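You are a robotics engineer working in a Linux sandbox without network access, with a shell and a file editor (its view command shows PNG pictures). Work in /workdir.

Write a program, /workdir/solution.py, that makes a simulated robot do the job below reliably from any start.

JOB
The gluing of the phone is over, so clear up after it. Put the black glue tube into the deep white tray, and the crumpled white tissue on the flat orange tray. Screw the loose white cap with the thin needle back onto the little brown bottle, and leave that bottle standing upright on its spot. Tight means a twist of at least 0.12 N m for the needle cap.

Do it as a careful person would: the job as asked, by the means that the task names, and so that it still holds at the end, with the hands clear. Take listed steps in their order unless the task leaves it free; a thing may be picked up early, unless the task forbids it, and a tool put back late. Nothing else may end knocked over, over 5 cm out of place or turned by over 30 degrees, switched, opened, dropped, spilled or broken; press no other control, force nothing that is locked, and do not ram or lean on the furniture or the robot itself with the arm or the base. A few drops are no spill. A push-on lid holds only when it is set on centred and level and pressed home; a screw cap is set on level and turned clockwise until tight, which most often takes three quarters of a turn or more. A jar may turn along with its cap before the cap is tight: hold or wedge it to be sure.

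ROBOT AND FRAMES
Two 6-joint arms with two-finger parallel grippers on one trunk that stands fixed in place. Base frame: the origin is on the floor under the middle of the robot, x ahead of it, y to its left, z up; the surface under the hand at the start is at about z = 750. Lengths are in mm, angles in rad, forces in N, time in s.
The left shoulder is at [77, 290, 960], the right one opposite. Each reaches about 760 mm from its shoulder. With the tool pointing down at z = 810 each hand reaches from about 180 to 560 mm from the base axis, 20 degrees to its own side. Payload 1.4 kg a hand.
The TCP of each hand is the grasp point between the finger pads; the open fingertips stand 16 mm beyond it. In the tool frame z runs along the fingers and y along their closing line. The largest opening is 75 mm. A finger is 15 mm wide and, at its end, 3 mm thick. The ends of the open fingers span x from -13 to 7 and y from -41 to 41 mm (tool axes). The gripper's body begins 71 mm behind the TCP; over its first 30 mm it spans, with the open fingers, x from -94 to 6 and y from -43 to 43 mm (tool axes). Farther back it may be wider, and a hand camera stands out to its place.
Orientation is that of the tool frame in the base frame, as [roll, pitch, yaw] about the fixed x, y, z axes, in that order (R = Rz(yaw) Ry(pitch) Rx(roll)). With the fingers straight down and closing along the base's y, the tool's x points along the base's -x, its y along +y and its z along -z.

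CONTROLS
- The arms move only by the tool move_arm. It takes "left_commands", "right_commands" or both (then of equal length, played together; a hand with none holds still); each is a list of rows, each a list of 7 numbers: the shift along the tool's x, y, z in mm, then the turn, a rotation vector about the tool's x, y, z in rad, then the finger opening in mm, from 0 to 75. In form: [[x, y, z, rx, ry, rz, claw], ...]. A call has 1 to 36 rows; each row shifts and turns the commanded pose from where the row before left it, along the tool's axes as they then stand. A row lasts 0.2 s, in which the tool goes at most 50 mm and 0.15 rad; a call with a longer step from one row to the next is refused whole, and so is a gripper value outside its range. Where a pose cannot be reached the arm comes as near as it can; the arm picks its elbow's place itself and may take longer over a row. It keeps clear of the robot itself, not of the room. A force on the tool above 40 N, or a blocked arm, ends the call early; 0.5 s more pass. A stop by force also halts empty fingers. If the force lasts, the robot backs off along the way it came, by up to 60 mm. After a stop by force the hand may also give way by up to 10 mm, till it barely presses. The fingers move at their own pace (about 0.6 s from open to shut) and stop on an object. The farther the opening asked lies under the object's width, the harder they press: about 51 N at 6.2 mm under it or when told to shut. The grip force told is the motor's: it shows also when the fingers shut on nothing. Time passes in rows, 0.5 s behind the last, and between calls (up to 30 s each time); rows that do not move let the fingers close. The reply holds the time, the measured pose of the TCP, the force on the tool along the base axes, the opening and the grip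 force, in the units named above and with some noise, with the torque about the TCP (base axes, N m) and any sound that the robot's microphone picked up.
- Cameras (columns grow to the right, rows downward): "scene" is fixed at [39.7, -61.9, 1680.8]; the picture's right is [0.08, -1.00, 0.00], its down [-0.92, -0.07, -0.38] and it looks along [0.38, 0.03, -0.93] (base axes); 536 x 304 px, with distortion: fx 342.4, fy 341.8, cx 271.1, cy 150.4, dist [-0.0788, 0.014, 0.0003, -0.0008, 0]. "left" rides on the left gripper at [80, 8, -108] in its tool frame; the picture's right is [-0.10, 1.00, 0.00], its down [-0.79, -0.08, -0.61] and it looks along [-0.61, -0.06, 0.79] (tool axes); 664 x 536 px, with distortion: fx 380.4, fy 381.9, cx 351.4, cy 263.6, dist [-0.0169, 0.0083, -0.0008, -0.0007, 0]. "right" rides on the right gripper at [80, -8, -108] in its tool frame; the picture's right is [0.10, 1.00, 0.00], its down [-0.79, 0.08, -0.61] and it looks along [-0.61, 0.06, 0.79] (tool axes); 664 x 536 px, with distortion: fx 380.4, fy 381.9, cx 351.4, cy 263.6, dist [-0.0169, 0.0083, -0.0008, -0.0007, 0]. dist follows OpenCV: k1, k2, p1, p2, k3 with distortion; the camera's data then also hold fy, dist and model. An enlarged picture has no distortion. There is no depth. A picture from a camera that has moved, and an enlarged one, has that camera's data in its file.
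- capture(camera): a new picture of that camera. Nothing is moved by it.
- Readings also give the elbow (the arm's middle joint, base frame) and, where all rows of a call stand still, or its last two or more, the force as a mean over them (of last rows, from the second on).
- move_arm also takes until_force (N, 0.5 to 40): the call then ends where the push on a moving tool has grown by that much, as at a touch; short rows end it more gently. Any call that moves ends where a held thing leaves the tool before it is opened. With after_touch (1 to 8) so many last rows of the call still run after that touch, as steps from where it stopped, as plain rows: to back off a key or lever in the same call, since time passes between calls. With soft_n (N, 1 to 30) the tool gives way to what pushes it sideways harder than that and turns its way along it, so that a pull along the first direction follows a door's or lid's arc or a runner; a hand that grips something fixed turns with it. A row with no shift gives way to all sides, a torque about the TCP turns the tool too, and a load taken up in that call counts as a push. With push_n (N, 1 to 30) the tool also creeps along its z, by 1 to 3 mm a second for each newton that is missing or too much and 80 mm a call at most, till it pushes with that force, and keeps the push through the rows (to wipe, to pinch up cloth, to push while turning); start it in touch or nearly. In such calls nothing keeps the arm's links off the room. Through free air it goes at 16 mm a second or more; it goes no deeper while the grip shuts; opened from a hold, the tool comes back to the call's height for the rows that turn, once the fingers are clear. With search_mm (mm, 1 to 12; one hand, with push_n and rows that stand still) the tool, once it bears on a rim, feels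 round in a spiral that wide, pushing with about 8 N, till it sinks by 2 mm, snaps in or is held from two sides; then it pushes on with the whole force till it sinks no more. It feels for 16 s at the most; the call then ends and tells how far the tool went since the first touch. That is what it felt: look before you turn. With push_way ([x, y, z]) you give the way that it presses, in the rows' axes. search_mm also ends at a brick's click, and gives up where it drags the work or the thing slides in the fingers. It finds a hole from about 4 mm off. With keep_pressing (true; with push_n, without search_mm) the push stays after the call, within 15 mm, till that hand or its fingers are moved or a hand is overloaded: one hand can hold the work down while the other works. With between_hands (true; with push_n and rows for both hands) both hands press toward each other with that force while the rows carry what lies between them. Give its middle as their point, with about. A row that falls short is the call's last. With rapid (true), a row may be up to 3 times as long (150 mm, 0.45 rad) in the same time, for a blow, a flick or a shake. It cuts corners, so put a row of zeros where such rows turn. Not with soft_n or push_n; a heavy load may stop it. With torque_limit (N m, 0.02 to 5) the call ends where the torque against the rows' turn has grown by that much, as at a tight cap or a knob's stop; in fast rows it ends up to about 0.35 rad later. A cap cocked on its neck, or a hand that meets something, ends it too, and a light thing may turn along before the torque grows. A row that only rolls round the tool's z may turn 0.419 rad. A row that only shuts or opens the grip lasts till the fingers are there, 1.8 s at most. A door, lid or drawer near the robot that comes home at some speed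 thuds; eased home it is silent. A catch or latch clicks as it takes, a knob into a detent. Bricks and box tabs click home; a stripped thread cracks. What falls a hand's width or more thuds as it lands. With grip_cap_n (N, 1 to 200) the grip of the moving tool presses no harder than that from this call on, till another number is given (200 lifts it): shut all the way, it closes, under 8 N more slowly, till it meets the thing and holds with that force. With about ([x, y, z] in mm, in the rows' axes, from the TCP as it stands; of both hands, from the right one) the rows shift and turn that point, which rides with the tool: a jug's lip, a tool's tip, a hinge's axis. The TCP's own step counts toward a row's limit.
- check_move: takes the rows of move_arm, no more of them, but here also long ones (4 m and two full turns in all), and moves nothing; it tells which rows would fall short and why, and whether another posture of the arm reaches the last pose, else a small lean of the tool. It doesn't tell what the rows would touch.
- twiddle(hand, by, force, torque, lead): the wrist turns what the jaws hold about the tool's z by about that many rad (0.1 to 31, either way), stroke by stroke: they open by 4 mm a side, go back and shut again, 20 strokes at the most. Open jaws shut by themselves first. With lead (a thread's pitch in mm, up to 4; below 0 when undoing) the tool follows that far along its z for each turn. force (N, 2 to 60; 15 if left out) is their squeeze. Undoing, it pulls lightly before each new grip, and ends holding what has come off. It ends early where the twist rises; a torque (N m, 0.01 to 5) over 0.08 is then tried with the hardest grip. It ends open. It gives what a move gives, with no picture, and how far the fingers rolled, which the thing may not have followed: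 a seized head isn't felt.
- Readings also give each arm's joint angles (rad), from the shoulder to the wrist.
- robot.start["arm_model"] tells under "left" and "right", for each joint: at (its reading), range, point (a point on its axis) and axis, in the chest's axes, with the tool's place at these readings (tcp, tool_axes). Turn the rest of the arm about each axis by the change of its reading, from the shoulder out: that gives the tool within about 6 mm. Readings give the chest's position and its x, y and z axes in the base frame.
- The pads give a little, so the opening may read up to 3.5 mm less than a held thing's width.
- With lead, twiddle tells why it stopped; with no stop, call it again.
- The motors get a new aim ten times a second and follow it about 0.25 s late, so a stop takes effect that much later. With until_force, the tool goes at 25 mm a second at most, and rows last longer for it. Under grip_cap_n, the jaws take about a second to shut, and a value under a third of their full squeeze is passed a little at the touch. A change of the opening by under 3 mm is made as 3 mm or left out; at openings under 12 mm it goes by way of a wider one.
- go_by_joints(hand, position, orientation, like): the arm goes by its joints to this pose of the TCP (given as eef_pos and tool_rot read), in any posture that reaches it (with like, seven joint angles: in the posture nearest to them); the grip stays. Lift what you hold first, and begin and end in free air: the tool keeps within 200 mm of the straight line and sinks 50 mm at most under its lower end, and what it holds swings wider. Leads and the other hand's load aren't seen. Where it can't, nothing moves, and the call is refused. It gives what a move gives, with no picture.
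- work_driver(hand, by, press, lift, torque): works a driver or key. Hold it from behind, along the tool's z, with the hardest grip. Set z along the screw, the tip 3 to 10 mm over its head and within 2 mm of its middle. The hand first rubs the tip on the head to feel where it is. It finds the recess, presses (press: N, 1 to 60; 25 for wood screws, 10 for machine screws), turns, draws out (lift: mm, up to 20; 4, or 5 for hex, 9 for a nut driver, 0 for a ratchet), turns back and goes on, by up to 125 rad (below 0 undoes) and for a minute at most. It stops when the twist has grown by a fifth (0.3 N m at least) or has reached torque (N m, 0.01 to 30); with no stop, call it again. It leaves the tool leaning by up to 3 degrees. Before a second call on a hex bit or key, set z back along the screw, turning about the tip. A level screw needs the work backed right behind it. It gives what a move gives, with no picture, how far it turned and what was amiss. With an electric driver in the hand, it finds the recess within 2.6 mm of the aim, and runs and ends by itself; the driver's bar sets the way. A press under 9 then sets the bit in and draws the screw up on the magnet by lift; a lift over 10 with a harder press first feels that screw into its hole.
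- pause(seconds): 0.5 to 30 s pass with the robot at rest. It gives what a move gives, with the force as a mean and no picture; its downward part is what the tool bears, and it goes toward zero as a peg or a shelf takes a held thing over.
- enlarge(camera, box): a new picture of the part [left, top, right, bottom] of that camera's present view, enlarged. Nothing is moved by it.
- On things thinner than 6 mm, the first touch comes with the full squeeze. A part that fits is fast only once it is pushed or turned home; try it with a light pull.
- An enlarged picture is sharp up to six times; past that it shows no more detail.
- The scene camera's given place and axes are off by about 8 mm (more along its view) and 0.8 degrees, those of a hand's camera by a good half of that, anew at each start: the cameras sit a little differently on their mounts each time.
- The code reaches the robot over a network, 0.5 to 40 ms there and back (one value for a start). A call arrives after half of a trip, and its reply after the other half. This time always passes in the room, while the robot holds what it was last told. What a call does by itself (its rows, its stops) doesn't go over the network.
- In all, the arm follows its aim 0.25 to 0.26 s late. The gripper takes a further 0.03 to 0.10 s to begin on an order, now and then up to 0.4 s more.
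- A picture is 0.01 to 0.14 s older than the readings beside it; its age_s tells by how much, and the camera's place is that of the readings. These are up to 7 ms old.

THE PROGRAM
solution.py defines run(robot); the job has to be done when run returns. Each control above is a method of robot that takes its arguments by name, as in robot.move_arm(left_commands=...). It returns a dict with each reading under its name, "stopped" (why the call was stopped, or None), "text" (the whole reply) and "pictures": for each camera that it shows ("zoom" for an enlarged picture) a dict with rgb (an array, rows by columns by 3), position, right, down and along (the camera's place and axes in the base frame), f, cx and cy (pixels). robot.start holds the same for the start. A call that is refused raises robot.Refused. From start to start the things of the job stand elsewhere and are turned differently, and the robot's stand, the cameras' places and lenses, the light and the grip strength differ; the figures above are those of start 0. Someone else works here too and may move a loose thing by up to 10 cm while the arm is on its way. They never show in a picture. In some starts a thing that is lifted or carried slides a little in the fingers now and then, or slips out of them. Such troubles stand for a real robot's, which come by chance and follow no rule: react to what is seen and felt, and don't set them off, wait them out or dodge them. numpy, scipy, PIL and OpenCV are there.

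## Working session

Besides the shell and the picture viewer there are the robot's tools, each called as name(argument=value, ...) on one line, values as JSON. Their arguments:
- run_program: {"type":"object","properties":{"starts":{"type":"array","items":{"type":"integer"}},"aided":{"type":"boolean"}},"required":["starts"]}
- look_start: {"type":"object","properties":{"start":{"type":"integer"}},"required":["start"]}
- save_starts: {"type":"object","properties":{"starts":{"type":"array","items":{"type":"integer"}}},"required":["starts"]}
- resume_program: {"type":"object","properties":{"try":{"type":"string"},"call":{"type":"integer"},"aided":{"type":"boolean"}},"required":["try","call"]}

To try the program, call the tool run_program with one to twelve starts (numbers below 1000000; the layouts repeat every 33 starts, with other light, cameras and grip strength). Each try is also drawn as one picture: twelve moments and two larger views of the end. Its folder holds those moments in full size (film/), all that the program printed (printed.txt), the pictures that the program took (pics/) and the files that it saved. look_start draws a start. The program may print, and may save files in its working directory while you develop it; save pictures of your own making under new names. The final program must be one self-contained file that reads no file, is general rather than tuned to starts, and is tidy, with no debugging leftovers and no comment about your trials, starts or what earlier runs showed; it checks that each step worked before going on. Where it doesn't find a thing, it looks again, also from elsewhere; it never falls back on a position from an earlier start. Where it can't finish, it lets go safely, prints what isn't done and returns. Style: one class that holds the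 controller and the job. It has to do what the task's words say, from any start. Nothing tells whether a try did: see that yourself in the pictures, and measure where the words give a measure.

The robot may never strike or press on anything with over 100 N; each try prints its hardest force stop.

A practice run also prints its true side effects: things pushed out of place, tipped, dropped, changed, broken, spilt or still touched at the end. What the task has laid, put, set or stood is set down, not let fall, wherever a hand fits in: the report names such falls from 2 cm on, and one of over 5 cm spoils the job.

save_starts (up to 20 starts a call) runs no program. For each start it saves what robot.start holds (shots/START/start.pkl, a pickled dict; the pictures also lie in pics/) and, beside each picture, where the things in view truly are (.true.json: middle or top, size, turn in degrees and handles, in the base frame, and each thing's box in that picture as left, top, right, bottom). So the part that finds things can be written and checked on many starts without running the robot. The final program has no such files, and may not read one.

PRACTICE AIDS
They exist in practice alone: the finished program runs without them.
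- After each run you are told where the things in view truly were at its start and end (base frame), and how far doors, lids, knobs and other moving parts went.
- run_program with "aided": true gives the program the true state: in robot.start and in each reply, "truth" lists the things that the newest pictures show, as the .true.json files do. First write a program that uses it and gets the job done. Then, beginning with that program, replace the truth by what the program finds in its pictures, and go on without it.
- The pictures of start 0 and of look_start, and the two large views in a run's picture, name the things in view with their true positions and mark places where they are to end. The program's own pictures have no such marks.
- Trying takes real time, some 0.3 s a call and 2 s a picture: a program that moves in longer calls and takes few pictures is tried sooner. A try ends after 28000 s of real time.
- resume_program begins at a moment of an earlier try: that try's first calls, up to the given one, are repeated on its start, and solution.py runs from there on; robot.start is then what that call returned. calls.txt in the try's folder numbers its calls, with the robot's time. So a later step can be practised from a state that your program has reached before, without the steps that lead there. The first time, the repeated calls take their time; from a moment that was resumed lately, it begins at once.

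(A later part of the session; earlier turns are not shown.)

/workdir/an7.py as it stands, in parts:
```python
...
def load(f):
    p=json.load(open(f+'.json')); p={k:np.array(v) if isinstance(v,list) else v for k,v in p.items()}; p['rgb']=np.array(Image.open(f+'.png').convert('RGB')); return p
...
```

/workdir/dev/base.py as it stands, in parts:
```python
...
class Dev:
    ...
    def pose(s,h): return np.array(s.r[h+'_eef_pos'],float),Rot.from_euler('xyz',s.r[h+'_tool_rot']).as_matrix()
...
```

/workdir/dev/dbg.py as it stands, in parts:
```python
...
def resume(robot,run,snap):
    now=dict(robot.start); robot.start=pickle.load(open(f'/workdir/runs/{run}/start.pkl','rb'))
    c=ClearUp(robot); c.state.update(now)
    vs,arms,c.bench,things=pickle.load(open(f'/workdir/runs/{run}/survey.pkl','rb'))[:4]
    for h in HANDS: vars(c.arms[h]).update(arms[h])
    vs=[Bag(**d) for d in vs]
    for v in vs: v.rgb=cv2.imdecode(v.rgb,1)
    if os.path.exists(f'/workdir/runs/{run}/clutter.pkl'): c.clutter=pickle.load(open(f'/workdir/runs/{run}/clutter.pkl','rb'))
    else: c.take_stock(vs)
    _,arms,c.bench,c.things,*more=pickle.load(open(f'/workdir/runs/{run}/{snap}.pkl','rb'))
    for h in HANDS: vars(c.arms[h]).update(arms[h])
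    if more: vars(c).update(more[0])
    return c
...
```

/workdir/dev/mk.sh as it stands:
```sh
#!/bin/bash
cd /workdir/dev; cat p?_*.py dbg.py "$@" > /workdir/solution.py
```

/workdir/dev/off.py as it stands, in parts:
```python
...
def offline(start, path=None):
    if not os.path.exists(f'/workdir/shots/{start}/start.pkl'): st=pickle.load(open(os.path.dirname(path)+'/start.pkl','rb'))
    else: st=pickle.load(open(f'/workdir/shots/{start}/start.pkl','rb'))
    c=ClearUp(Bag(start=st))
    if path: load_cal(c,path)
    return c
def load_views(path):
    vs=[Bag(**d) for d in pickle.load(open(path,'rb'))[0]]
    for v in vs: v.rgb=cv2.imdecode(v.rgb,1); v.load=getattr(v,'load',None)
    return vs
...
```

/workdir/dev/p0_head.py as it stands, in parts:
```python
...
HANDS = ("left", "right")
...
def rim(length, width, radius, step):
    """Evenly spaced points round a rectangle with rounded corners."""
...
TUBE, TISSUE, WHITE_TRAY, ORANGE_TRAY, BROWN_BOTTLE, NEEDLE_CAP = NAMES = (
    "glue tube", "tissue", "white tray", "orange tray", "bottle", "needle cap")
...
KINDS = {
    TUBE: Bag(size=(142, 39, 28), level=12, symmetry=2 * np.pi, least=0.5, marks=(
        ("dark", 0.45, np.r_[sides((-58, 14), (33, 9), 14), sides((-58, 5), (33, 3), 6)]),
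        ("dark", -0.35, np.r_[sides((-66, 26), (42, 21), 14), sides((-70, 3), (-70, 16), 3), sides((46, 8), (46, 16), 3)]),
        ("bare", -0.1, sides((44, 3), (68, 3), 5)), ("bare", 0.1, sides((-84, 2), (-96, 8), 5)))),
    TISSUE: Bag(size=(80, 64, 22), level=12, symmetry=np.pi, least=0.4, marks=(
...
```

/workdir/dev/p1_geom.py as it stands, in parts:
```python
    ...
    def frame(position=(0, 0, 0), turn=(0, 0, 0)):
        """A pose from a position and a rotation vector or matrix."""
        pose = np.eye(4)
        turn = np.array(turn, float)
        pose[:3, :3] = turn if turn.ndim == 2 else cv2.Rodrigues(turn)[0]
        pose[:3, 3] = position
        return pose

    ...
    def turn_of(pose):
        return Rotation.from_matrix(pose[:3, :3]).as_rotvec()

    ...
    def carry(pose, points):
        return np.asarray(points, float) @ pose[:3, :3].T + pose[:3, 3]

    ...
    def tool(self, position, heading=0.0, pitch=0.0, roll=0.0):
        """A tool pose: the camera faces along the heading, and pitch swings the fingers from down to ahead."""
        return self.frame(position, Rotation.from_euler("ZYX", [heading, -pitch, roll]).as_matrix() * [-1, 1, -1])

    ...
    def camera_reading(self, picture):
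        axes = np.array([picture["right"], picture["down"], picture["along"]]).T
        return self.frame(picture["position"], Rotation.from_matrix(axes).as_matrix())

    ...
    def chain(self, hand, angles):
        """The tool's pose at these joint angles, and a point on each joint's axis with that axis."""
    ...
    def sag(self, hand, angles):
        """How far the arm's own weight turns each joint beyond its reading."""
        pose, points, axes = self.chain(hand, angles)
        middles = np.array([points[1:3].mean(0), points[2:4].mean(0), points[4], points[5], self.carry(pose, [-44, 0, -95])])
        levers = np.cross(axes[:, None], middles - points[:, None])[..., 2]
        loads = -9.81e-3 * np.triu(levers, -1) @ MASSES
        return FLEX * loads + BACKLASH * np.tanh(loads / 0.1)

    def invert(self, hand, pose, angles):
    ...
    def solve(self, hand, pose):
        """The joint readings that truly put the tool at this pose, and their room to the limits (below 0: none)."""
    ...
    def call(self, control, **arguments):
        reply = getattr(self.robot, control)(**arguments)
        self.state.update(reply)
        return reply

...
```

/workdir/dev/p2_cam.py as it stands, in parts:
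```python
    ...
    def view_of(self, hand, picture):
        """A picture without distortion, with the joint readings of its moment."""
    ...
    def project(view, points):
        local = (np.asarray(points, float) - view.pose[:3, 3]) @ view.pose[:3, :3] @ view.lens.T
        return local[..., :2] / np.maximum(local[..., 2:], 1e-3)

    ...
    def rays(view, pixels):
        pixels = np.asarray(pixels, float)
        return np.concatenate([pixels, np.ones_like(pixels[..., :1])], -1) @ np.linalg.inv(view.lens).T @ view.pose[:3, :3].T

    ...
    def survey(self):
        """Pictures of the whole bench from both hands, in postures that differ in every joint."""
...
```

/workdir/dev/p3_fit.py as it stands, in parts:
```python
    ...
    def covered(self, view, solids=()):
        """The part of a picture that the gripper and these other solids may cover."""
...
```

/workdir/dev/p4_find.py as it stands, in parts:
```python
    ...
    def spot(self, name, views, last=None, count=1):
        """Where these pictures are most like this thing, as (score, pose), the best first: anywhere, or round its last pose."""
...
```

```bash
cd /workdir; cat runs/033_start3/printed.txt | cut -c1-220 | head -120
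```

```text
58.6 bench 746.9 {'glue tube': '(572,153,0|101)', 'tissue': '(617,279,0|-1)', 'white tray': '(646,-18,0|41)', 'orange tray': '(427,203,0|68)', 'bottle': '(334,-140,0|-0)', 'needle cap': '(493,11,3|10)'}
58.6 pick left (572,155,18|h-259 p0 r0)
87.0 see glue tube 0.84 (599,156,0|105) d [27.  3.]
98.1 see glue tube 0.93 (574,157,0|102) d [1. 4.]
104.1 see glue tube 0.82 (583,155,0|104) d [10. -2.]
116.7 grip (582,157,19|h-256 p0 r-0) 29.9 27.8 [-7.1, 1.6, 0.2]
118.0 put None
118.0 relay 9.8 (381,31,18|h46 p0 r0)
135.3 touch (383,30,16|h46 p-0 r-0) 29.9 27.8 [0.2, -0.2, 1.5]
141.2 see glue tube 0.82 (383,28,0|48) d [ 2. -0.]
141.2 pick right (381,25,19|h48 p38 r0)
156.4 see glue tube 0.66 (388,31,0|48) d [5. 4.]
158.4 see glue tube 0.75 (384,29,0|49) d [-4. -2.]
168.4 grip (381,27,17|h49 p38 r0) 29.5 28.0 [1.4, 0.5, 0.1]
169.6 put 4.8 (633,-29,22|h33 p38 r0)
173.1 see white tray 0.36 (650,-18,0|45) d [ 3. -0.]
176.4 see white tray 0.37 (650,-48,0|45) d [  1. -31.]
Setback: the right arm does not reach above [624.  37. 747.]
176.4 put 4.8 (637,-29,22|h37 p38 r0)
179.3 see white tray 0.52 (677,8,0|45) d [27. 26.]
Setback: the right arm does not reach above [624.  37. 747.]
179.3 put 4.8 (637,-29,22|h37 p38 r0)
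181.4 see white tray 0.48 (684,15,0|45) d [35. 33.]
Setback: the right arm does not reach above [624.  37. 747.]
181.4 put 4.8 (637,-29,22|h37 p38 r0)
183.5 see white tray 0.47 (685,17,0|46) d [35. 34.]
Setback: the right arm does not reach above [624.  37. 747.]
183.5 put 4.8 (637,-29,22|h37 p38 r0)
185.6 see white tray 0.42 (684,17,0|45) d [35. 34.]
Setback: the right arm does not reach above [624.  37. 747.]
185.6 put 4.8 (637,-29,22|h37 p38 r0)
187.7 see white tray 0.45 (683,17,0|46) d [34. 35.]
Setback: the right arm does not reach above [624.  37. 747.]
187.7 put 4.8 (637,-29,22|h37 p38 r0)
189.7 see white tray 0.48 (685,18,0|46) d [36. 35.]
Setback: the right arm does not reach above [624.  37. 747.]
198.5 touch (385,28,17|h49 p39 r-0) 29.5 27.4 [-0.7, -0.3, -1.1]
204.2 pick left (616,279,19|h14 p20 r-0)
213.6 see tissue 0.59 (698,286,0|-12) d [81.  7.]
221.2 see tissue 0.77 (619,284,0|-2) d [2. 5.]
224.0 see tissue 0.65 (621,283,0|-0) d [ 2. -1.]
235.8 grip (621,282,18|h15 p20 r-0) 25.2 3.6 [1.0, -0.8, 0.4]
Setback: the tissue has slipped out
241.3 pick left (620,283,19|h15 p20 r0)
243.2 see tissue 0.67 (623,283,0|-1) d [ 2. -0.]
245.1 see tissue 0.66 (622,283,0|0) d [-0. -0.]
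259.7 grip (622,282,20|h15 p20 r-0) 25.2 3.9 [-6.1, 0.1, 1.0]
260.9 put 9.7 (426,202,19|h53 p20 r0)
264.7 see orange tray 0.80 (433,209,0|67) d [6. 6.]
266.6 see orange tray 0.71 (431,207,0|65) d [-3. -2.]
272.6 touch (433,204,27|h50 p20 r-1) 25.2 4.0 [-1.2, 0.7, 1.2]
279.5 see tissue 0.67 (443,213,0|33) d [11.  8.]
279.5 see orange tray 0.72 (431,206,0|65) d [ 1. -1.]
279.5 pick right (493,11,20|h10 p12 r0)
289.0 1 loose (494,10,-2|10) 0.78 2.23
290.8 2 loose (494,11,-1|9) 0.87 2.18
292.2 3 loose (494,11,-1|9) 0.8 2.19
293.5 4 loose (494,11,-2|18) 0.8 2.21
308.8 grip (495,12,15|h9 p12 r-0) 17.3 57.0 [5.9, 3.0, 0.5]
310.0 5 held [-0.56  0.01 -0.83  5.79  0.27 13.76] 0.76 2.18
318.1 6 held [-0.52  0.   -0.85  5.5   0.29 13.87] 0.84 2.44
318.1 7 bottle [ 334.72 -141.94  744.88] 0.96 1.33
318.1 over [-1.12  0.   38.62] 1.81
323.4 8 held [-0.53  0.   -0.85  5.47  0.32 14.02] 0.86 2.52
323.4 9 bottle [ 334.78 -142.27  745.43] 0.97 1.51
323.4 over [ 0.71  0.81 17.31] 0.5
328.8 10 held [-0.53  0.   -0.85  5.47  0.31 13.97] 0.89 2.46
328.8 11 bottle [ 334.81 -142.47  745.43] 0.99 1.52
328.8 over [ 0.32 -0.07  8.13] 0.46
334.2 12 held [-0.52  0.   -0.85  5.52  0.32 13.89] 0.83 2.36
334.2 13 bottle [ 334.47 -142.31  745.19] 1.0 1.54
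334.2 over [-0.44 -1.    2.57] 0.26
338.2 14 held [-0.52  0.   -0.85  5.61  0.32 13.76] 0.89 2.46
338.2 15 bottle [ 334.6  -141.93  745.61] 1.0 1.51
338.2 over [-0.1  -0.3   2.03] 0.44
339.8 16 held [-0.52  0.   -0.85  5.46  0.34 13.92] 0.88 2.35
339.8 17 bottle [ 334.42 -141.28  745.59] 1.0 1.39
339.8 over [-0.11  0.04 -2.89] 0.74
346.2 stroke -98.6044813108636
     needle bottle [337.0, -150.0, 775.0] -93.0 2 [750.0, 800.0]
     needle cap [318.0, -159.0, 799.0] 58.0 2 [774.0, 825.0]
353.7 18 bottle [ 335.84 -140.65  744.73] 0.94 1.38
353.7 19 capped [-0.11 -0.1  45.55] 0.84 2.37 [-0.01 -0.01 -1.   -0.95 -1.96 60.49]
355.3 20 bottle [ 336.08 -141.04  745.06] 0.92 1.4
355.3 21 capped [ 0.12  0.11 44.93] 0.87 2.17 [-0.01 -0.01 -1.   -0.13 -1.1  29.85]
356.5 22 bottle [ 335.74 -141.    745.24] 0.94 1.4
356.5 23 capped [ 0.04  0.03 45.11] 0.83 2.16 [-0.   -0.   -1.   -1.34 -0.99 17.89]
363.7 grip (338,-140,60|h50 p0 r0) 17.3 57.1 [2.1, 1.9, -0.4]
363.7 24 bottle [ 336.14 -140.93  745.48] 0.91 1.41
363.7 25 capped [ 0.05  0.17 45.03] 0.83 2.04 [-0.02 -0.01 -1.    1.86  0.43 16.1 ]
371.3 stroke -137.02002069599888
     needle bottle [338.0, -149.0, 774.0] -98.0 1 [749.0, 799.0]
     needle cap [345.0, -130.0, 799.0] -80.0 1 [774.0, 824.0]
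372.1 26 bottle [ 336.46 -139.23  745.6 ] 0.99 1.25
372.1 27 capped [-0.02  0.17 44.43] 0.9 2.23 [-0.01 -0.   -1.    2.18  0.36 15.54]
383.3 28 bottle [ 336.23 -141.37  744.77] 1.0 1.23
383.3 29 capped [ 0.   -0.15 44.4 ] 0.87 2.6 [ 0.   -0.01 -1.    0.79 -1.41 59.64]
384.9 30 bottle [ 336.2  -141.59  745.21] 1.0 1.38
384.9 31 capped [-0.02 -0.17 44.3 ] 0.84 2.57 [-0.   -0.01 -1.    0.78 -0.6  29.83]
386.1 32 bottle [ 335.87 -141.43  745.1 ] 1.0 1.38
386.1 33 capped [ 0.02 -0.04 44.14] 0.82 2.51 [-0.   -0.01 -1.    0.67 -0.17 20.75]
393.3 grip (337,-140,59|h90 p0 r0) 17.3 57.3 [0.6, 0.4, 0.6]
393.3 34 bottle [ 335.95 -141.64  745.48] 1.0 1.36
393.3 35 capped [-0.08  0.04 43.94] 0.89 1.95 [-0.01 -0.   -1.    1.47  0.4  15.98]
402.5 stroke -176.82701518665888
     needle bottle [333.0, -153.0, 774.0] -166.0 0 [750.0, 799.0]
     needle cap [326.0, -172.0, 798.0] 103.0 1 [773.0, 823.0]
403.3 36 bottle [ 330.92 -143.49  745.49] 0.87 1.32
403.3 37 capped [ 0.02  0.11 43.36] 0.89 2.03 [-0.01 -0.   -1.    1.59  0.37 15.75]
404.9 38 capped [-0.    0.11 43.45] 0.91 2.0 [-0.01 -0.   -1.    1.64  0.35 15.67]
415.8 39 capped [ 0.06  0.13 43.08] 0.89 2.04 [-0.01 -0.   -1.    1.39  0.41 16.05]
423.3 40 capped [ 0.11  0.14 43.06] 0.9 2.04 [-0.01 -0.   -1.    1.37  0.39 16.1 ]
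429.6 grip (330,-142,178|h-59 p90 r-0) 29.9 42.0 [0.9, -0.6, 2.4]
435.0 twist 0.28 [-0.05, 0.0, 0.34] [0.11, 0.03, -0.22]
     needle bottle [328.0, -152.0, 939.0] -42.0 1 [914.0, 964.0]
     needle cap [348.0, -154.0, 962.0] -155.0 1 [937.0, 987.0]
446.4 41 capped [-0.03  0.05 43.15] 0.95 2.14 [-0.01 -0.   -1.    1.48  0.41 15.92]
452.8 touch (333,-142,58|h16 p-0 r-0) 17.3 57.1 [-1.1, -0.2, 0.8]
456.8 42 bottle [ 331.08 -142.14  745.  ] 0.97 1.37
456.8 43 capped [-0.26 -0.07 43.6 ] 0.84 2.68 [-0.01 -0.01 -1.    2.18  0.45 61.47]
```

View /workdir/runs/033_start3/film.png

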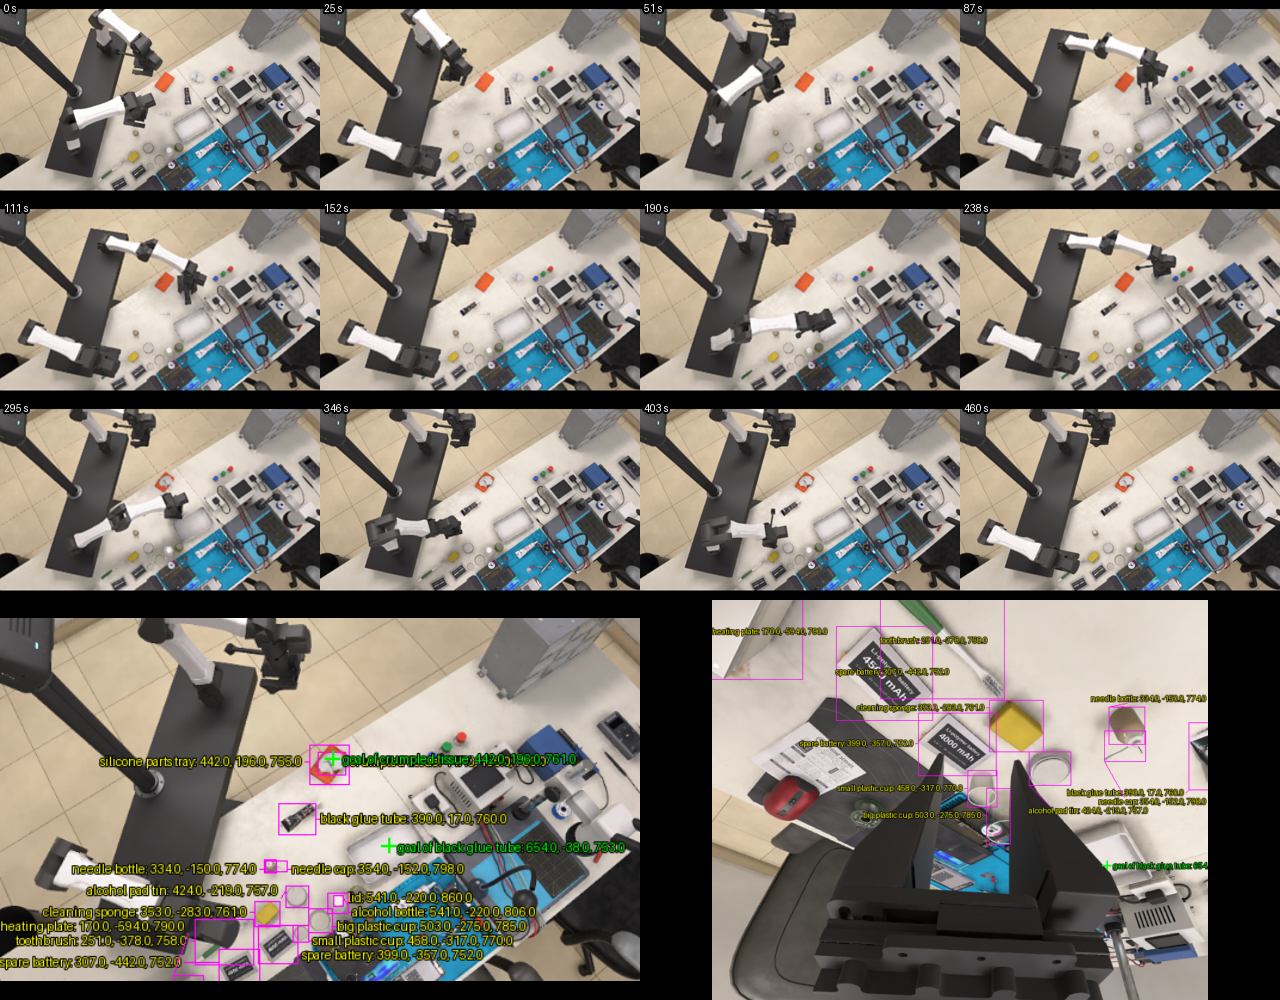

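```bash
cd /workdir; ls runs/033_start3/look*; cat > an23.py <<'EOF'
exec(open('/workdir/dev/off.py').read())
run=sys.argv[1]; c=offline(int(run.split('start')[1]),f'runs/{run}/survey.pkl')
ims=[]
for n in sys.argv[2:]:
    f=f'runs/{run}/look{int(n):02d}.pkl'; v=load_views(f)[0]; things=pickle.load(open(f,'rb'))[3]; c.bench=pickle.load(open(f,'rb'))[2]
    im=v.rgb.copy()
    for name,p in things.items():
        k=KINDS[name]; pts=np.c_[rim(k.size[0],k.size[1],5,6),np.full(len(rim(k.size[0],k.size[1],5,6)),k.level)]
        for u in c.project(v,c.carry(p,pts)):
            if np.abs(u).max()<2000: cv2.circle(im,tuple(np.int32(u)),1,(255,0,0),-1)
    cv2.putText(im,n,(10,30),0,1,(255,255,0),2)
    ims.append(im[...,::-1])
while len(ims)%3: ims.append(ims[0]*0)
S=np.vstack([np.hstack(ims[i:i+3]) for i in range(0,len(ims),3)])
cv2.imwrite('s.png',cv2.resize(S,None,fx=.7,fy=.7,interpolation=cv2.INTER_AREA))
EOF
python an23.py 033_start3 1 6 10 11 12 18
```

```text
runs/033_start3/look01.pkl
runs/033_start3/look02.pkl
runs/033_start3/look03.pkl
runs/033_start3/look04.pkl
runs/033_start3/look05.pkl
runs/033_start3/look06.pkl
runs/033_start3/look07.pkl
runs/033_start3/look08.pkl
runs/033_start3/look09.pkl
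runs/033_start3/look10.pkl
runs/033_start3/look11.pkl
runs/033_start3/look12.pkl
runs/033_start3/look13.pkl
runs/033_start3/look14.pkl
runs/033_start3/look15.pkl
runs/033_start3/look16.pkl
runs/033_start3/look17.pkl
runs/033_start3/look18.pkl
runs/033_start3/look19.pkl
runs/033_start3/look20.pkl
runs/033_start3/look21.pkl
runs/033_start3/look22.pkl
runs/033_start3/look23.pkl
runs/033_start3/look24.pkl
runs/033_start3/look25.pkl
runs/033_start3/look26.pkl
runs/033_start3/look27.pkl
runs/033_start3/look28.pkl
runs/033_start3/look29.pkl
```

View /workdir/s.png

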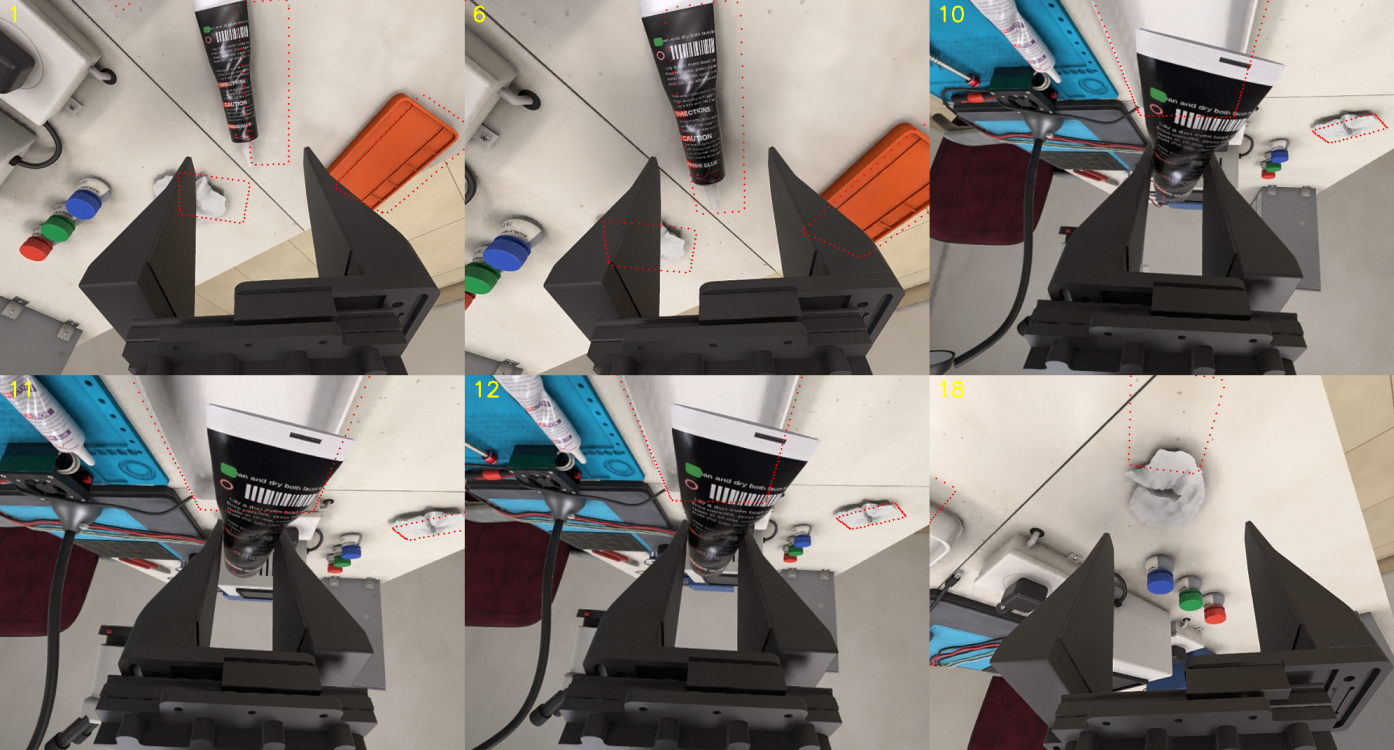

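```bash
cd /workdir; ls runs/033_start3/pics | head -80 | tr '\n' ' '; sed -n 30,75p runs/033_start3/calls.txt | cut -c1-200
```

```text
000_left.json 000_left.png 000_right.json 000_right.png 000_scene.json 000_scene.png 003_left.json 003_left.png 006_left.json 006_left.png 008_left.json 008_left.png 011_left.json 011_left.png 013_left.json 013_left.png 016_left.json 016_left.png 018_left.json 018_left.png 021_left.json 021_left.png 023_left.json 023_left.png 027_right.json 027_right.png 029_right.json 029_right.png 032_right.json 032_right.png 034_right.json 034_right.png 037_right.json 037_right.png 039_right.json 039_right.png 041_right.json 041_right.png 044_right.json 044_right.png 047_right.json 047_right.png 052_left.json 052_left.png 055_left.json 055_left.png 057_left.json 057_left.png 059_left.json 059_left.png 062_left.json 062_left.png 065_left.json 065_left.png 090_left.json 090_left.png 094_right.json 094_right.png 096_right.json 096_right.png 108_right.json 108_right.png 110_right.json 110_right.png 113_right.json 113_right.png 115_right.json 115_right.png 117_right.json 117_right.png 119_right.json 119_right.png 121_right.json 121_right.png 124_right.json 124_right.png 139_left.json 139_left.png 141_left.json 141_left.png 30 46.0 s capture
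31 49.0 s move_arm
32 49.0 s capture
33 51.0 s move_arm
34 51.0 s capture
35 54.4 s move_arm
36 54.4 s capture
37 58.6 s move_arm
38 58.6 s capture
39 81.1 s move_arm
40 87.0 s move_arm
41 87.1 s capture
42 92.2 s move_arm
43 92.3 s capture
44 94.1 s move_arm
45 94.1 s capture
46 96.1 s move_arm
47 96.1 s capture
48 98.1 s move_arm
49 98.1 s capture
50 104.1 s move_arm
51 104.2 s capture
52 105.9 s move_arm
53 107.0 s move_arm
54 108.4 s move_arm
55 109.5 s move_arm
56 110.9 s move_arm
57 112.8 s move_arm
58 113.6 s go_by_joints
59 114.5 s move_arm
60 116.7 s move_arm
61 118.0 s move_arm
62 130.6 s move_arm
63 131.5 s move_arm
64 132.6 s move_arm
65 134.6 s move_arm
66 135.3 s go_by_joints
67 136.5 s move_arm
68 137.6 s move_arm
69 138.8 s move_arm
70 139.9 s move_arm
71 141.2 s move_arm
72 141.3 s capture
73 151.9 s move_arm
74 156.4 s move_arm
75 156.5 s capture
```

```bash
cd /workdir; cat runs/033_start3/pics/052_left.json; cat > an24.py <<'EOF'
exec(open('/workdir/dev/off.py').read())
run=sys.argv[1]; c=offline(int(run.split('start')[1]),f'runs/{run}/survey.pkl')
js=[f for f in sorted(glob.glob(f'runs/{run}/pics/*.json')) if 'zoom' not in f and 'true' not in f and not f.split('/')[-1].startswith('000')]
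vs=load_views(f'runs/{run}/survey.pkl')[2:]+[load_views(f)[0] for f in sorted(glob.glob(f'runs/{run}/look*.pkl'))]
for h in HANDS: print(h,np.degrees(c.arms[h].offsets),(np.linalg.inv(c.arms[h].given_mount)@c.arms[h].mount)[:3,3],np.degrees(c.turn_of(np.linalg.inv(c.arms[h].given_mount)@c.arms[h].mount)))
for k,(f,v) in enumerate(zip(js,vs)):
    p=json.load(open(f)); R=c.camera_reading(p); M=c.chain(v.hand,v.angles)[0]@c.arms[v.hand].given_mount
    D=np.linalg.inv(R)@M
    print(k-17,f.split('/')[-1],v.hand,D[:3,3],np.degrees(c.turn_of(D)),np.degrees(v.angles).round(0),p.get('age_s'))
EOF
python an24.py 033_start3
```

```text
{"position": [577.7, 63.4, 1011.6], "right": [-0.9908, -0.0582, -0.122], "down": [-0.1164, 0.8266, 0.5507], "along": [0.0688, 0.5599, -0.8258], "f": 380.4, "cx": 351.4, "cy": 263.6, "fy": 381.9, "dist": [-0.0169, 0.0083, -0.0008, -0.0007, 0], "model": "radial", "age_s": 0.035}left [-0.9   0.11 -0.11  2.12  2.    1.49] [-0.64  0.91 -2.34] [ 0.14 -0.12 -0.2 ]
right [ 1.17 -0.3   0.01 -1.56 -0.72 -0.48] [-0.06  1.07 -3.34] [-0.55 -0.43 -0.19]
-17 003_left.json left [-0.18 -0.13  0.01] [-0.03 -0.05  0.07] [ 11. -15. 119.  73.  91.  26.] 0.047
-16 006_left.json left [-0.39 -0.04  0.13] [-0.04 -0.11  0.03] [  4.   1. 107.  46. 102.  -1.] 0.039
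-15 008_left.json left [0.23 0.26 0.25] [-0.06 -0.02  0.1 ] [ -5.  21.  86.  75.  76. -71.] 0.042
-14 011_left.json left [ 0.75 -0.31 -0.26] [-0.1   0.21 -0.06] [16. 11. 95. 42. 75. -7.] 0.044
-13 013_left.json left [-0.39  0.69  0.67] [ 0.1   0.1  -0.07] [ 34.  36.  64.  87. 109.  87.] 0.048
-12 016_left.json left [0.48 0.29 0.2 ] [-0.    0.11 -0.11] [40. 38. 58. 66. 88. 34.] 0.04
-11 018_left.json left [ 0.91  0.03 -0.26] [-0.06  0.1  -0.14] [56. 34. 65. 84. 97. 21.] 0.032
-10 021_left.json left [ 0.28 -0.26  0.06] [-0.16 -0.1   0.15] [ 33.   1. 113.  54.  71. -60.] 0.024
-9 023_left.json left [-0.26 -0.43 -0.44] [ 0.02 -0.06  0.01] [ 32. -14. 122.  35. 114.  30.] 0.018
-8 027_right.json right [-0.44  0.03  0.18] [-0.1  -0.03  0.08] [ 11. -15. 119.  72.  91.  26.] 0.017
-7 029_right.json right [ 0.13  0.17 -0.17] [-0.1   0.25 -0.08] [  4.   1. 106.  46. 102.  -1.] 0.041
-6 032_right.json right [0.19 1.3  1.4 ] [ 0.09  0.16 -0.07] [ -5.  21.  86.  75.  76. -71.] 0.044
-5 034_right.json right [-0.23  0.27  0.07] [-0.04 -0.04  0.05] [17. 11. 94. 43. 75. -8.] 0.047
-4 037_right.json right [-0.56  0.38  0.17] [-0.12 -0.06  0.15] [ 34.  36.  64.  87. 109.  87.] 0.017
-3 039_right.json right [-0.16  0.25  0.38] [-0.06 -0.21  0.13] [40. 39. 58. 67. 89. 34.] 0.019
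-2 041_right.json right [-0.2   0.5   0.51] [-0.01  0.01  0.15] [56. 34. 65. 84. 98. 21.] 0.021
-1 044_right.json right [-0.01  1.19  1.41] [0.01 0.24 0.03] [ 34.   1. 113.  53.  71. -59.] 0.023
0 047_right.json right [ 0.38  0.14 -0.43] [-0.09  0.28  0.03] [ 33. -14. 123.  34. 114.  30.] 0.027
1 052_left.json left [-0.88  1.14  0.35] [ 0.12  0.1  -0.1 ] [ 12.  63.  29.  80.  88. 111.] 0.035
2 055_left.json left [-0.66 -0.24  0.11] [-0.1  -0.06  0.06] [11. 57. 36. 83. 88. -7.] 0.016
3 057_left.json left [ 0.75  0.18 -0.19] [-0.    0.11 -0.08] [23. 57. 37. 84. 87.  4.] 0.024
4 059_left.json left [ 0.73 -0.11  0.11] [-0.01  0.1  -0.07] [24. 45. 55. 80. 87.  6.] 0.036
5 062_left.json left [-0.62  0.08  0.09] [-0.05 -0.04  0.1 ] [ 9. 45. 57. 75. 88. -9.] 0.048
6 065_left.json left [-0.78  0.79  0.43] [ 0.11  0.15 -0.09] [ 12.  66.  41.  70.  88. 112.] 0.016
7 090_left.json left [-0.4   0.33 -0.09] [-0.01  0.08 -0.06] [35. 37. 81. 59. 88. 79.] 0.023
8 094_right.json right [-0.53  0.46  0.57] [ 0.01 -0.    0.08] [ 44.  21. 107.  14.  89.  -2.] 0.024
9 096_right.json right [1.25 0.34 0.51] [-0.07  0.13 -0.07] [ 44.  31. 112.  -1.  89.  -2.] 0.019
10 108_right.json right [1.14 0.74 0.71] [-0.07  0.22  0.01] [22. 45. 60. 37. 84. -8.] 0.024
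11 110_right.json right [-0.66  0.31 -0.16] [-0.    0.03  0.03] [ 23.  69.  27.  48.  83. -10.] 0.047
12 113_right.json right [1.47 0.74 0.88] [-0.03  0.16 -0.03] [ 21.  48.  58.  39.  82. -11.] 0.049
13 115_right.json right [1.18 0.44 0.77] [-0.02  0.25  0.  ] [ 21.  47.  58.  38.  82. -11.] 0.028
14 117_right.json right [1.17 0.41 0.64] [-0.06  0.23 -0.07] [ 21.  47.  58.  38.  82. -11.] 0.05
15 119_right.json right [-0.89  0.18  0.25] [0.05 0.04 0.06] [ 21.  47.  58.  39.  82. -11.] 0.041
16 121_right.json right [-0.33  0.38 -0.02] [ 0.02 -0.    0.04] [ 21.  47.  58.  38.  82. -11.] 0.036
17 124_right.json right [1.   0.36 0.68] [-0.08  0.26 -0.02] [ 21.  47.  58.  38.  81. -11.] 0.021
18 139_left.json left [ 1.14 -0.55  0.02] [ 0.11  0.12 -0.07] [ 3. 66. 23. 68. 93. 14.] 0.043
19 141_left.json left [-0.49  0.11 -0.21] [-0.12 -0.14  0.08] [-2. 55. 41. 82. 88. -7.] 0.028
20 143_left.json left [ 0.73 -0.   -0.37] [-0.    0.11 -0.09] [ 9. 54. 42. 82. 88.  4.] 0.036
21 145_left.json left [ 0.88 -0.19 -0.28] [-0.07  0.13 -0.13] [10. 53. 41. 81. 88.  6.] 0.047
22 147_left.json left [-0.66 -0.    0.19] [-0.07 -0.11  0.05] [-4. 54. 41. 82. 88. -8.] 0.026
23 149_left.json left [0.86 0.31 0.17] [ 0.03  0.2  -0.11] [ 3. 68. 36. 53. 93. 13.] 0.021
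24 166_left.json left [-0.25 -0.12 -0.15] [-0.   -0.06  0.  ] [ 3. 60. 35. 62. 94. 14.] 0.04
25 168_left.json left [-0.16 -0.06  0.03] [-0.05  0.05 -0.04] [ 3. 70. 31. 55. 94. 14.] 0.038
26 184_left.json left [-0.39  0.47  0.52] [ 0.05  0.16 -0.12] [ 20.  20.  95.  55. 107.  70.] 0.035
27 186_left.json left [-0.46 -0.54 -0.57] [ 0.06 -0.08  0.02] [ 17.  27. 103.  39. 107.  65.] 0.026
28 199_left.json left [-0.39  0.22  0.6 ] [ 0.04  0.14 -0.08] [ 17.  23.  97.  48. 106.  64.] 0.033
29 200_left.json left [-0.39  0.22  0.6 ] [ 0.04  0.15 -0.08] [ 17.  23.  97.  48. 106.  64.] 0.027
```

```bash
cd /workdir; cat > an25.py <<'EOF'
exec(open('/workdir/dev/off.py').read())
run=sys.argv[1]; c=offline(int(run.split('start')[1]),f'runs/{run}/survey.pkl')
vs=load_views(f'runs/{run}/survey.pkl')
c.bench=pickle.load(open(f'runs/{run}/survey.pkl','rb'))[2]
sift=cv2.SIFT_create(1500,contrastThreshold=0.02); bf=cv2.BFMatcher()
def feats(v,mask):
    k,d=sift.detectAndCompute(cv2.cvtColor(v.rgb,cv2.COLOR_RGB2GRAY),mask.astype(np.uint8)); return np.array([x.pt for x in k])-.25,d
F=[feats(v,c.arms[v.hand].free) for v in vs]
for n in sys.argv[2:]:
    v=load_views(f'runs/{run}/look{int(n):02d}.pkl')[0]
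    px,d=feats(v,~c.covered(v)); obs={}
    for w,(p2,d2) in zip(vs,F):
        for a,b in bf.knnMatch(d,d2,k=2):
            if a.distance<.75*b.distance: obs.setdefault(a.queryIdx,[]).append((w,p2[a.trainIdx]))
    X=[];U=[]
    for i,o in obs.items():
        if len(o)<2: continue
        A=np.zeros((3,3));B=np.zeros(3)
        for w,p in o:
            r=c.rays(w,p); r/=np.linalg.norm(r); M=np.eye(3)-np.outer(r,r); A+=M;B+=M@w.pose[:3,3]
        x=np.linalg.solve(A+1e-9*np.eye(3),B)
        if max(np.linalg.norm(c.project(w,x)-p) for w,p in o)<2: X.append(x);U.append(px[i])
    X=np.array(X);U=np.array(U)
    if len(X)<6: print(n,'few',len(X)); continue
    ok,r,t,inl=cv2.solvePnPRansac(X,U,v.lens,None,reprojectionError=2.5,iterationsCount=2000)
    if not ok: print(n,'fail'); continue
    P=np.linalg.inv(c.frame(t.ravel(),r.ravel())); T=P@np.linalg.inv(c.arms[v.hand].mount)
    q0=v.angles+c.arms[v.hand].offsets+c.sag(v.hand,v.angles); q=c.invert(v.hand,T,q0)[0]
    print(n,len(X),len(inl),'model',v.tool[:3,3].round(),'d',(T-v.tool)[:3,3].round(1),np.degrees(c.turn_of(T@np.linalg.inv(v.tool))).round(1),'dq',np.degrees(q-q0).round(1),'q',np.degrees(v.angles).round())
EOF
python an25.py 033_start3 1 2 3 4 5 6 10 11 12 18 19 20 23 24 25
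```

```text
1 few 3
2 19 16 model [505. 224. 902.] d [ 0.8 -0.9  0.3] [ 0.  -0.3 -0. ] dq [ 0.1 -0.  -0.  -0.2  0.   0.1] q [11. 57. 36. 83. 88. -7.]
3 33 25 model [470. 128. 902.] d [-0.9 -2.1 -1.4] [-0.  -0.7  0. ] dq [ 0.4 -1.6  3.2 -2.3  0.3  0.4] q [23. 57. 37. 84. 87.  4.]
4 26 18 model [428. 132. 915.] d [-0.7  0.7 -2.1] [-0.3 -0.5 -0.1] dq [-0.1 -1.1  2.3 -1.8 -0.1 -0.2] q [24. 45. 55. 80. 87.  6.]
5 16 13 model [474. 243. 907.] d [-0.2 -0.6 -0.7] [-0.2  0.1  0. ] dq [ 0.   0.1  0.  -0.  -0.2  0. ] q [ 9. 45. 57. 75. 88. -9.]
6 few 5
10 33 23 model [581. -64. 914.] d [ 0.3 -0.4  2.7] [ 0.   0.2 -0.2] dq [-0.1  0.2 -1.   0.9  0.   0.1] q [22. 45. 60. 37. 84. -8.]
11 43 19 model [624. -36. 866.] d [ 1.5  0.7 -2.1] [ 0.3 -0.6 -0.5] dq [ 0.  -1.4  3.5 -2.9  0.3  0.4] q [ 23.  69.  27.  48.  83. -10.]
12 47 32 model [584. -67. 904.] d [-0.8 -0.6  0.1] [ 0.1 -0.1  0.1] dq [-0.1 -0.5  0.9 -0.6 -0.2 -0.1] q [ 21.  48.  58.  39.  82. -11.]
18 19 14 model [609. 279. 882.] d [-24.3  -0.6 -32.5] [0.3 5.  0.4] dq [ 0.2 -5.1 16.8 -6.6  0.3  0.6] q [ 3. 66. 23. 68. 93. 14.]
19 20 10 model [498. 330. 902.] d [ 6.1  0.3 -1.3] [-0.5 -0.4 -0.2] dq [-0.2  2.3 -4.1  1.5 -0.5 -0.3] q [-2. 55. 41. 82. 88. -7.]
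20 20 13 model [493. 234. 903.] d [-0.9 -0.7 -0.5] [ 0.1  0.  -0.1] dq [ 0.1 -0.3  0.6 -0.3  0.1  0.1] q [ 9. 54. 42. 82. 88.  4.]
23 fail
24 18 10 model [599. 283. 877.] d [-1.1 -1.  -3.2] [-0.1 -0.5  0.4] dq [ 0.1 -1.9  4.4 -3.   0.1  0.5] q [ 3. 60. 35. 62. 94. 14.]
25 12 6 model [623. 282. 813.] d [-2.9  4.4 -6.3] [-1.5 -3.  -1.3] dq [ -0.9  -7.5  16.8 -12.4  -2.1  -1.6] q [ 3. 70. 31. 55. 94. 14.]
```

```bash
cd /workdir; grep -n -E "^(10[0-9]|11[0-9]|12[0-9]) " runs/033_start3/calls.txt | cut -d: -f2 | tr '\n' ';'; cat > dev/r2.py <<'EOF'
def run(robot):
    c=resume(robot,'033_start3','look18'); h='left'
    print(robot.start['text'])
    for k in range(3):
        r=robot.capture(camera=h); print(r['text'][:600]); 
        c.state.update(r); v=c.view_of(h,r['pictures'][h]); print(c.spot(TISSUE,[v],c.things[TISSUE])[0][1][:3,3])
        r=c.call('pause',seconds=0.5); print(r['left_eef_pos'],r['left_joint angles'],r['left_ft_force'])
EOF
dev/mk.sh r2.py
```

```text
100 189.7 s move_arm;101 189.8 s capture;102 193.7 s move_arm;103 194.6 s move_arm;104 195.8 s move_arm;105 197.7 s move_arm;106 198.5 s go_by_joints;107 199.6 s move_arm;108 200.7 s move_arm;109 201.7 s move_arm;110 202.8 s move_arm;111 204.2 s move_arm;112 208.8 s move_arm;113 213.6 s move_arm;114 213.6 s capture;115 216.0 s move_arm;116 216.0 s capture;117 217.8 s move_arm;118 217.8 s capture;119 219.2 s move_arm;120 219.2 s capture;121 221.2 s move_arm;122 221.2 s capture;123 224.0 s move_arm;124 224.0 s capture;125 225.5 s move_arm;126 226.6 s move_arm;127 227.8 s move_arm;128 229.1 s move_arm;129 231.1 s move_arm;
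```

resume_program(try="033_start3", call=113, aided=true)

```text
start 3: the program ran to its end; ended at 217 s after 6 calls; force stops 0; side effects: none; picture: runs/034_start3/film.png
truly, at the start (base frame, mm): black glue tube middle [592.0, 137.0, 760.0], turned 161.0 degrees; white tray top [654.0, -38.0, 753.0], turned -139.0 degrees; crumpled tissue middle [638.0, 267.0, 758.0]; silicone parts tray middle [442.0, 196.0, 755.0], turned 65.0 degrees; needle bottle middle [337.0, -150.0, 774.0], turned -89.0 degrees; alcohol pad tin middle [424.0, -219.0, 757.0], turned 45.0 degrees; lid middle [541.0, -220.0, 860.0], turned -135.0 degrees; cleaning sponge middle [353.0, -283.0, 761.0]; needle cap middle [482.0, -6.0, 763.0], turned 48.0 degrees; alcohol bottle middle [541.0, -220.0, 806.0], turned -135.0 degrees; big plastic cup middle [503.0, -275.0, 785.0], turned 45.0 degrees; lid middle [593.0, -188.0, 831.0], turned -135.0 degrees; small plastic cup middle [458.0, -317.0, 770.0], turned 45.0 degrees; flux bottle middle [593.0, -188.0, 791.0], turned -135.0 degrees; spare battery middle [399.0, -357.0, 752.0], turned 49.0 degrees; cap of the black glue tube middle [577.0, 195.0, 766.0], turned 161.0 degrees
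truly, at the end (base frame, mm): black glue tube middle [390.0, 17.0, 760.0], turned 103.0 degrees; white tray top [654.0, -38.0, 753.0], turned -139.0 degrees; crumpled tissue middle [638.0, 267.0, 758.0]; silicone parts tray middle [442.0, 196.0, 755.0], turned 65.0 degrees; needle bottle middle [337.0, -150.0, 774.0], turned -89.0 degrees; lid middle [750.0, 269.0, 782.0], turned 45.0 degrees; solder paste jar middle [750.0, 269.0, 767.0], turned 45.0 degrees; lid middle [792.0, 311.0, 782.0], turned 45.0 degrees; toothbrush middle [251.0, -378.0, 758.0], turned 49.0 degrees; solder mask jar middle [792.0, 311.0, 767.0], turned 45.0 degrees; power supply plug middle [764.0, 120.0, 783.0], turned 45.0 degrees; cleaning sponge middle [353.0, -283.0, 761.0]; spare battery middle [307.0, -442.0, 752.0], turned 40.0 degrees; lid middle [834.0, 353.0, 782.0], turned 45.0 degrees; spare battery middle [399.0, -357.0, 752.0], turned 49.0 degrees; tip cleaner jar middle [834.0, 353.0, 767.0], turned 45.0 degrees
t: 0.0
left_eef_pos: [299.6, 150.5, 999.1]
left_tool_rot: [3.138, 0.009, 3.14]
left_ft_force: [0.1, 0.0, 0.3]
left_torque: [0.02, -0.03, -0.03]
left_opening: 74.9
left_gripper_force: 0.0
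left_joint angles: [0.489, 0.18, 0.0, 1.552, 1.403, 1.578, 0.487]
left_elbow: [119.9, 268.0, 1220.1]
right_eef_pos: [319.1, -99.3, 973.5]
right_tool_rot: [-3.136, 0.005, -3.138]
right_ft_force: [0.0, -0.9, -0.9]
right_torque: [0.0, -0.02, -0.01]
right_opening: 74.9
right_gripper_force: 0.0
right_joint angles: [0.59, 0.353, 0.0, 1.433, 1.354, 1.578, 0.585]
right_elbow: [152.1, -238.0, 1208.0]
chest position: [0.0, -0.1, 960.0]
chest axes: [[1.0, -0.0002, 0.0], [0.0002, 1.0, 0.0], [0.0, 0.0, 1.0]]
taken
[681.94 284.62 746.85]
[622.6, 263.8, 897.2] [0.063, 1.154, 0.0, 0.386, 1.18, 1.632, 0.237] [-8.0, 1.4, -0.5]
taken
[632.72 283.   746.85]
[622.6, 263.7, 897.3] [0.065, 1.154, 0.0, 0.386, 1.18, 1.632, 0.237] [-8.1, 1.2, -0.8]
taken
[633.49 282.94 746.85]
[622.7, 263.7, 897.3] [0.065, 1.154, 0.0, 0.386, 1.18, 1.632, 0.237] [-7.0, 0.6, -0.5]
```

```bash
cd /workdir; cat > dev/r2.py <<'EOF'
def run(robot):
    now=robot.start; print(now['t'],now['left_eef_pos'],now['left_joint angles'],now['text'][:300])
    rs=[]
    for k in range(8):
        rs.append(robot.capture(camera='left')); time.sleep(0.06)
    c=resume(robot,'033_start3','look18'); h='left'
    for r in rs:
        p=r['pictures'][h]; v=c.view_of(h,p); print(r.get('t'),p['age_s'],p['position'],c.spot(TISSUE,[v],c.things[TISSUE])[0][1][:3,3])
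EOF
dev/mk.sh r2.py; sed -n 112,114p runs/033_start3/calls.txt; ls runs/033_start3/film
```

```text
112 208.8 s move_arm
113 213.6 s move_arm
114 213.6 s capture
00_0s.png
01_25s.png
02_51s.png
03_87s.png
04_111s.png
05_152s.png
06_190s.png
07_238s.png
08_295s.png
09_346s.png
10_403s.png
11_460s.png
```

resume_program(try="033_start3", call=113, aided=true)

```text
start 3: the program ran to its end; ended at 214 s after 8 calls; force stops 0; side effects: none; picture: runs/035_start3/film.png
truly, at the start (base frame, mm): black glue tube middle [592.0, 137.0, 760.0], turned 161.0 degrees; white tray top [654.0, -38.0, 753.0], turned -139.0 degrees; crumpled tissue middle [638.0, 267.0, 758.0]; silicone parts tray middle [442.0, 196.0, 755.0], turned 65.0 degrees; needle bottle middle [337.0, -150.0, 774.0], turned -89.0 degrees; alcohol pad tin middle [424.0, -219.0, 757.0], turned 45.0 degrees; lid middle [541.0, -220.0, 860.0], turned -135.0 degrees; cleaning sponge middle [353.0, -283.0, 761.0]; needle cap middle [482.0, -6.0, 763.0], turned 48.0 degrees; alcohol bottle middle [541.0, -220.0, 806.0], turned -135.0 degrees; big plastic cup middle [503.0, -275.0, 785.0], turned 45.0 degrees; lid middle [593.0, -188.0, 831.0], turned -135.0 degrees; small plastic cup middle [458.0, -317.0, 770.0], turned 45.0 degrees; flux bottle middle [593.0, -188.0, 791.0], turned -135.0 degrees; spare battery middle [399.0, -357.0, 752.0], turned 49.0 degrees; cap of the black glue tube middle [577.0, 195.0, 766.0], turned 161.0 degrees
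truly, at the end (base frame, mm): black glue tube middle [390.0, 17.0, 760.0], turned 103.0 degrees; white tray top [654.0, -38.0, 753.0], turned -139.0 degrees; crumpled tissue middle [638.0, 267.0, 758.0]; silicone parts tray middle [442.0, 196.0, 755.0], turned 65.0 degrees; needle bottle middle [337.0, -150.0, 774.0], turned -89.0 degrees; lid middle [750.0, 269.0, 782.0], turned 45.0 degrees; solder paste jar middle [750.0, 269.0, 767.0], turned 45.0 degrees; lid middle [792.0, 311.0, 782.0], turned 45.0 degrees; solder mask jar middle [792.0, 311.0, 767.0], turned 45.0 degrees; toothbrush middle [251.0, -378.0, 758.0], turned 49.0 degrees; power supply plug middle [764.0, 120.0, 783.0], turned 45.0 degrees; cleaning sponge middle [353.0, -283.0, 761.0]; spare battery middle [307.0, -442.0, 752.0], turned 40.0 degrees; lid middle [834.0, 353.0, 782.0], turned 45.0 degrees; spare battery middle [399.0, -357.0, 752.0], turned 49.0 degrees; tip cleaner jar middle [834.0, 353.0, 767.0], turned 45.0 degrees
213.6 [621.0, 264.2, 894.5] [0.063, 1.154, 0.0, 0.394, 1.18, 1.632, 0.237] t: 213.6
left_eef_pos: [621.0, 264.2, 894.5]
left_tool_rot: [-3.098, 0.414, -2.946]
left_ft_force: [-8.7, 0.5, -1.8]
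left_torque: [-0.05, -0.07, 0.01]
left_opening: 74.9
left_gripper_force: 0.1
left_joint angles: [0.063, 1.154, 0.0, 0.394, 1.18, 1.632, 0.237]
left_elbow: [321.1, 283.0, 1066.9]
right
None 0.043 [504.4 253.6 961. ] [697.29 286.24 746.85]
None 0.043 [504.5 253.6 961.1] [546.55 298.41 746.85]
None 0.043 [504.4 253.6 961. ] [676.98 284.71 746.85]
None 0.043 [504.4 253.6 961. ] [669.87 283.77 746.85]
None 0.043 [504.4 253.6 961. ] [663.41 283.32 746.85]
None 0.043 [504.3 253.6 960.9] [658.14 283.26 746.85]
None 0.043 [504.4 253.6 961. ] [652.54 282.86 746.85]
None 0.043 [504.4 253.6 961. ] [647.1  283.22 746.85]
```

```bash
cd /workdir; ls runs/035_start3/pics; python - <<'EOF'
import cv2,glob,numpy as np
fs=sorted(glob.glob('/workdir/runs/035_start3/pics/*left.png')); print(fs)
ims=[cv2.imread(f) for f in (fs[-8],fs[-4],fs[-1])]
ims.append(cv2.imread('/workdir/runs/033_start3/pics/139_left.png'))
cv2.imwrite('/workdir/s.png',np.vstack([np.hstack(ims[:2]),np.hstack(ims[2:])]))
EOF
```

```text
140_left.json
140_left.png
141_left.json
141_left.png
142_left.json
142_left.png
143_left.json
143_left.png
144_left.json
144_left.png
145_left.json
145_left.png
146_left.json
146_left.png
147_left.json
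147_left.png
['/workdir/runs/035_start3/pics/140_left.png', '/workdir/runs/035_start3/pics/141_left.png', '/workdir/runs/035_start3/pics/142_left.png', '/workdir/runs/035_start3/pics/143_left.png', '/workdir/runs/035_start3/pics/144_left.png', '/workdir/runs/035_start3/pics/145_left.png', '/workdir/runs/035_start3/pics/146_left.png', '/workdir/runs/035_start3/pics/147_left.png']
```

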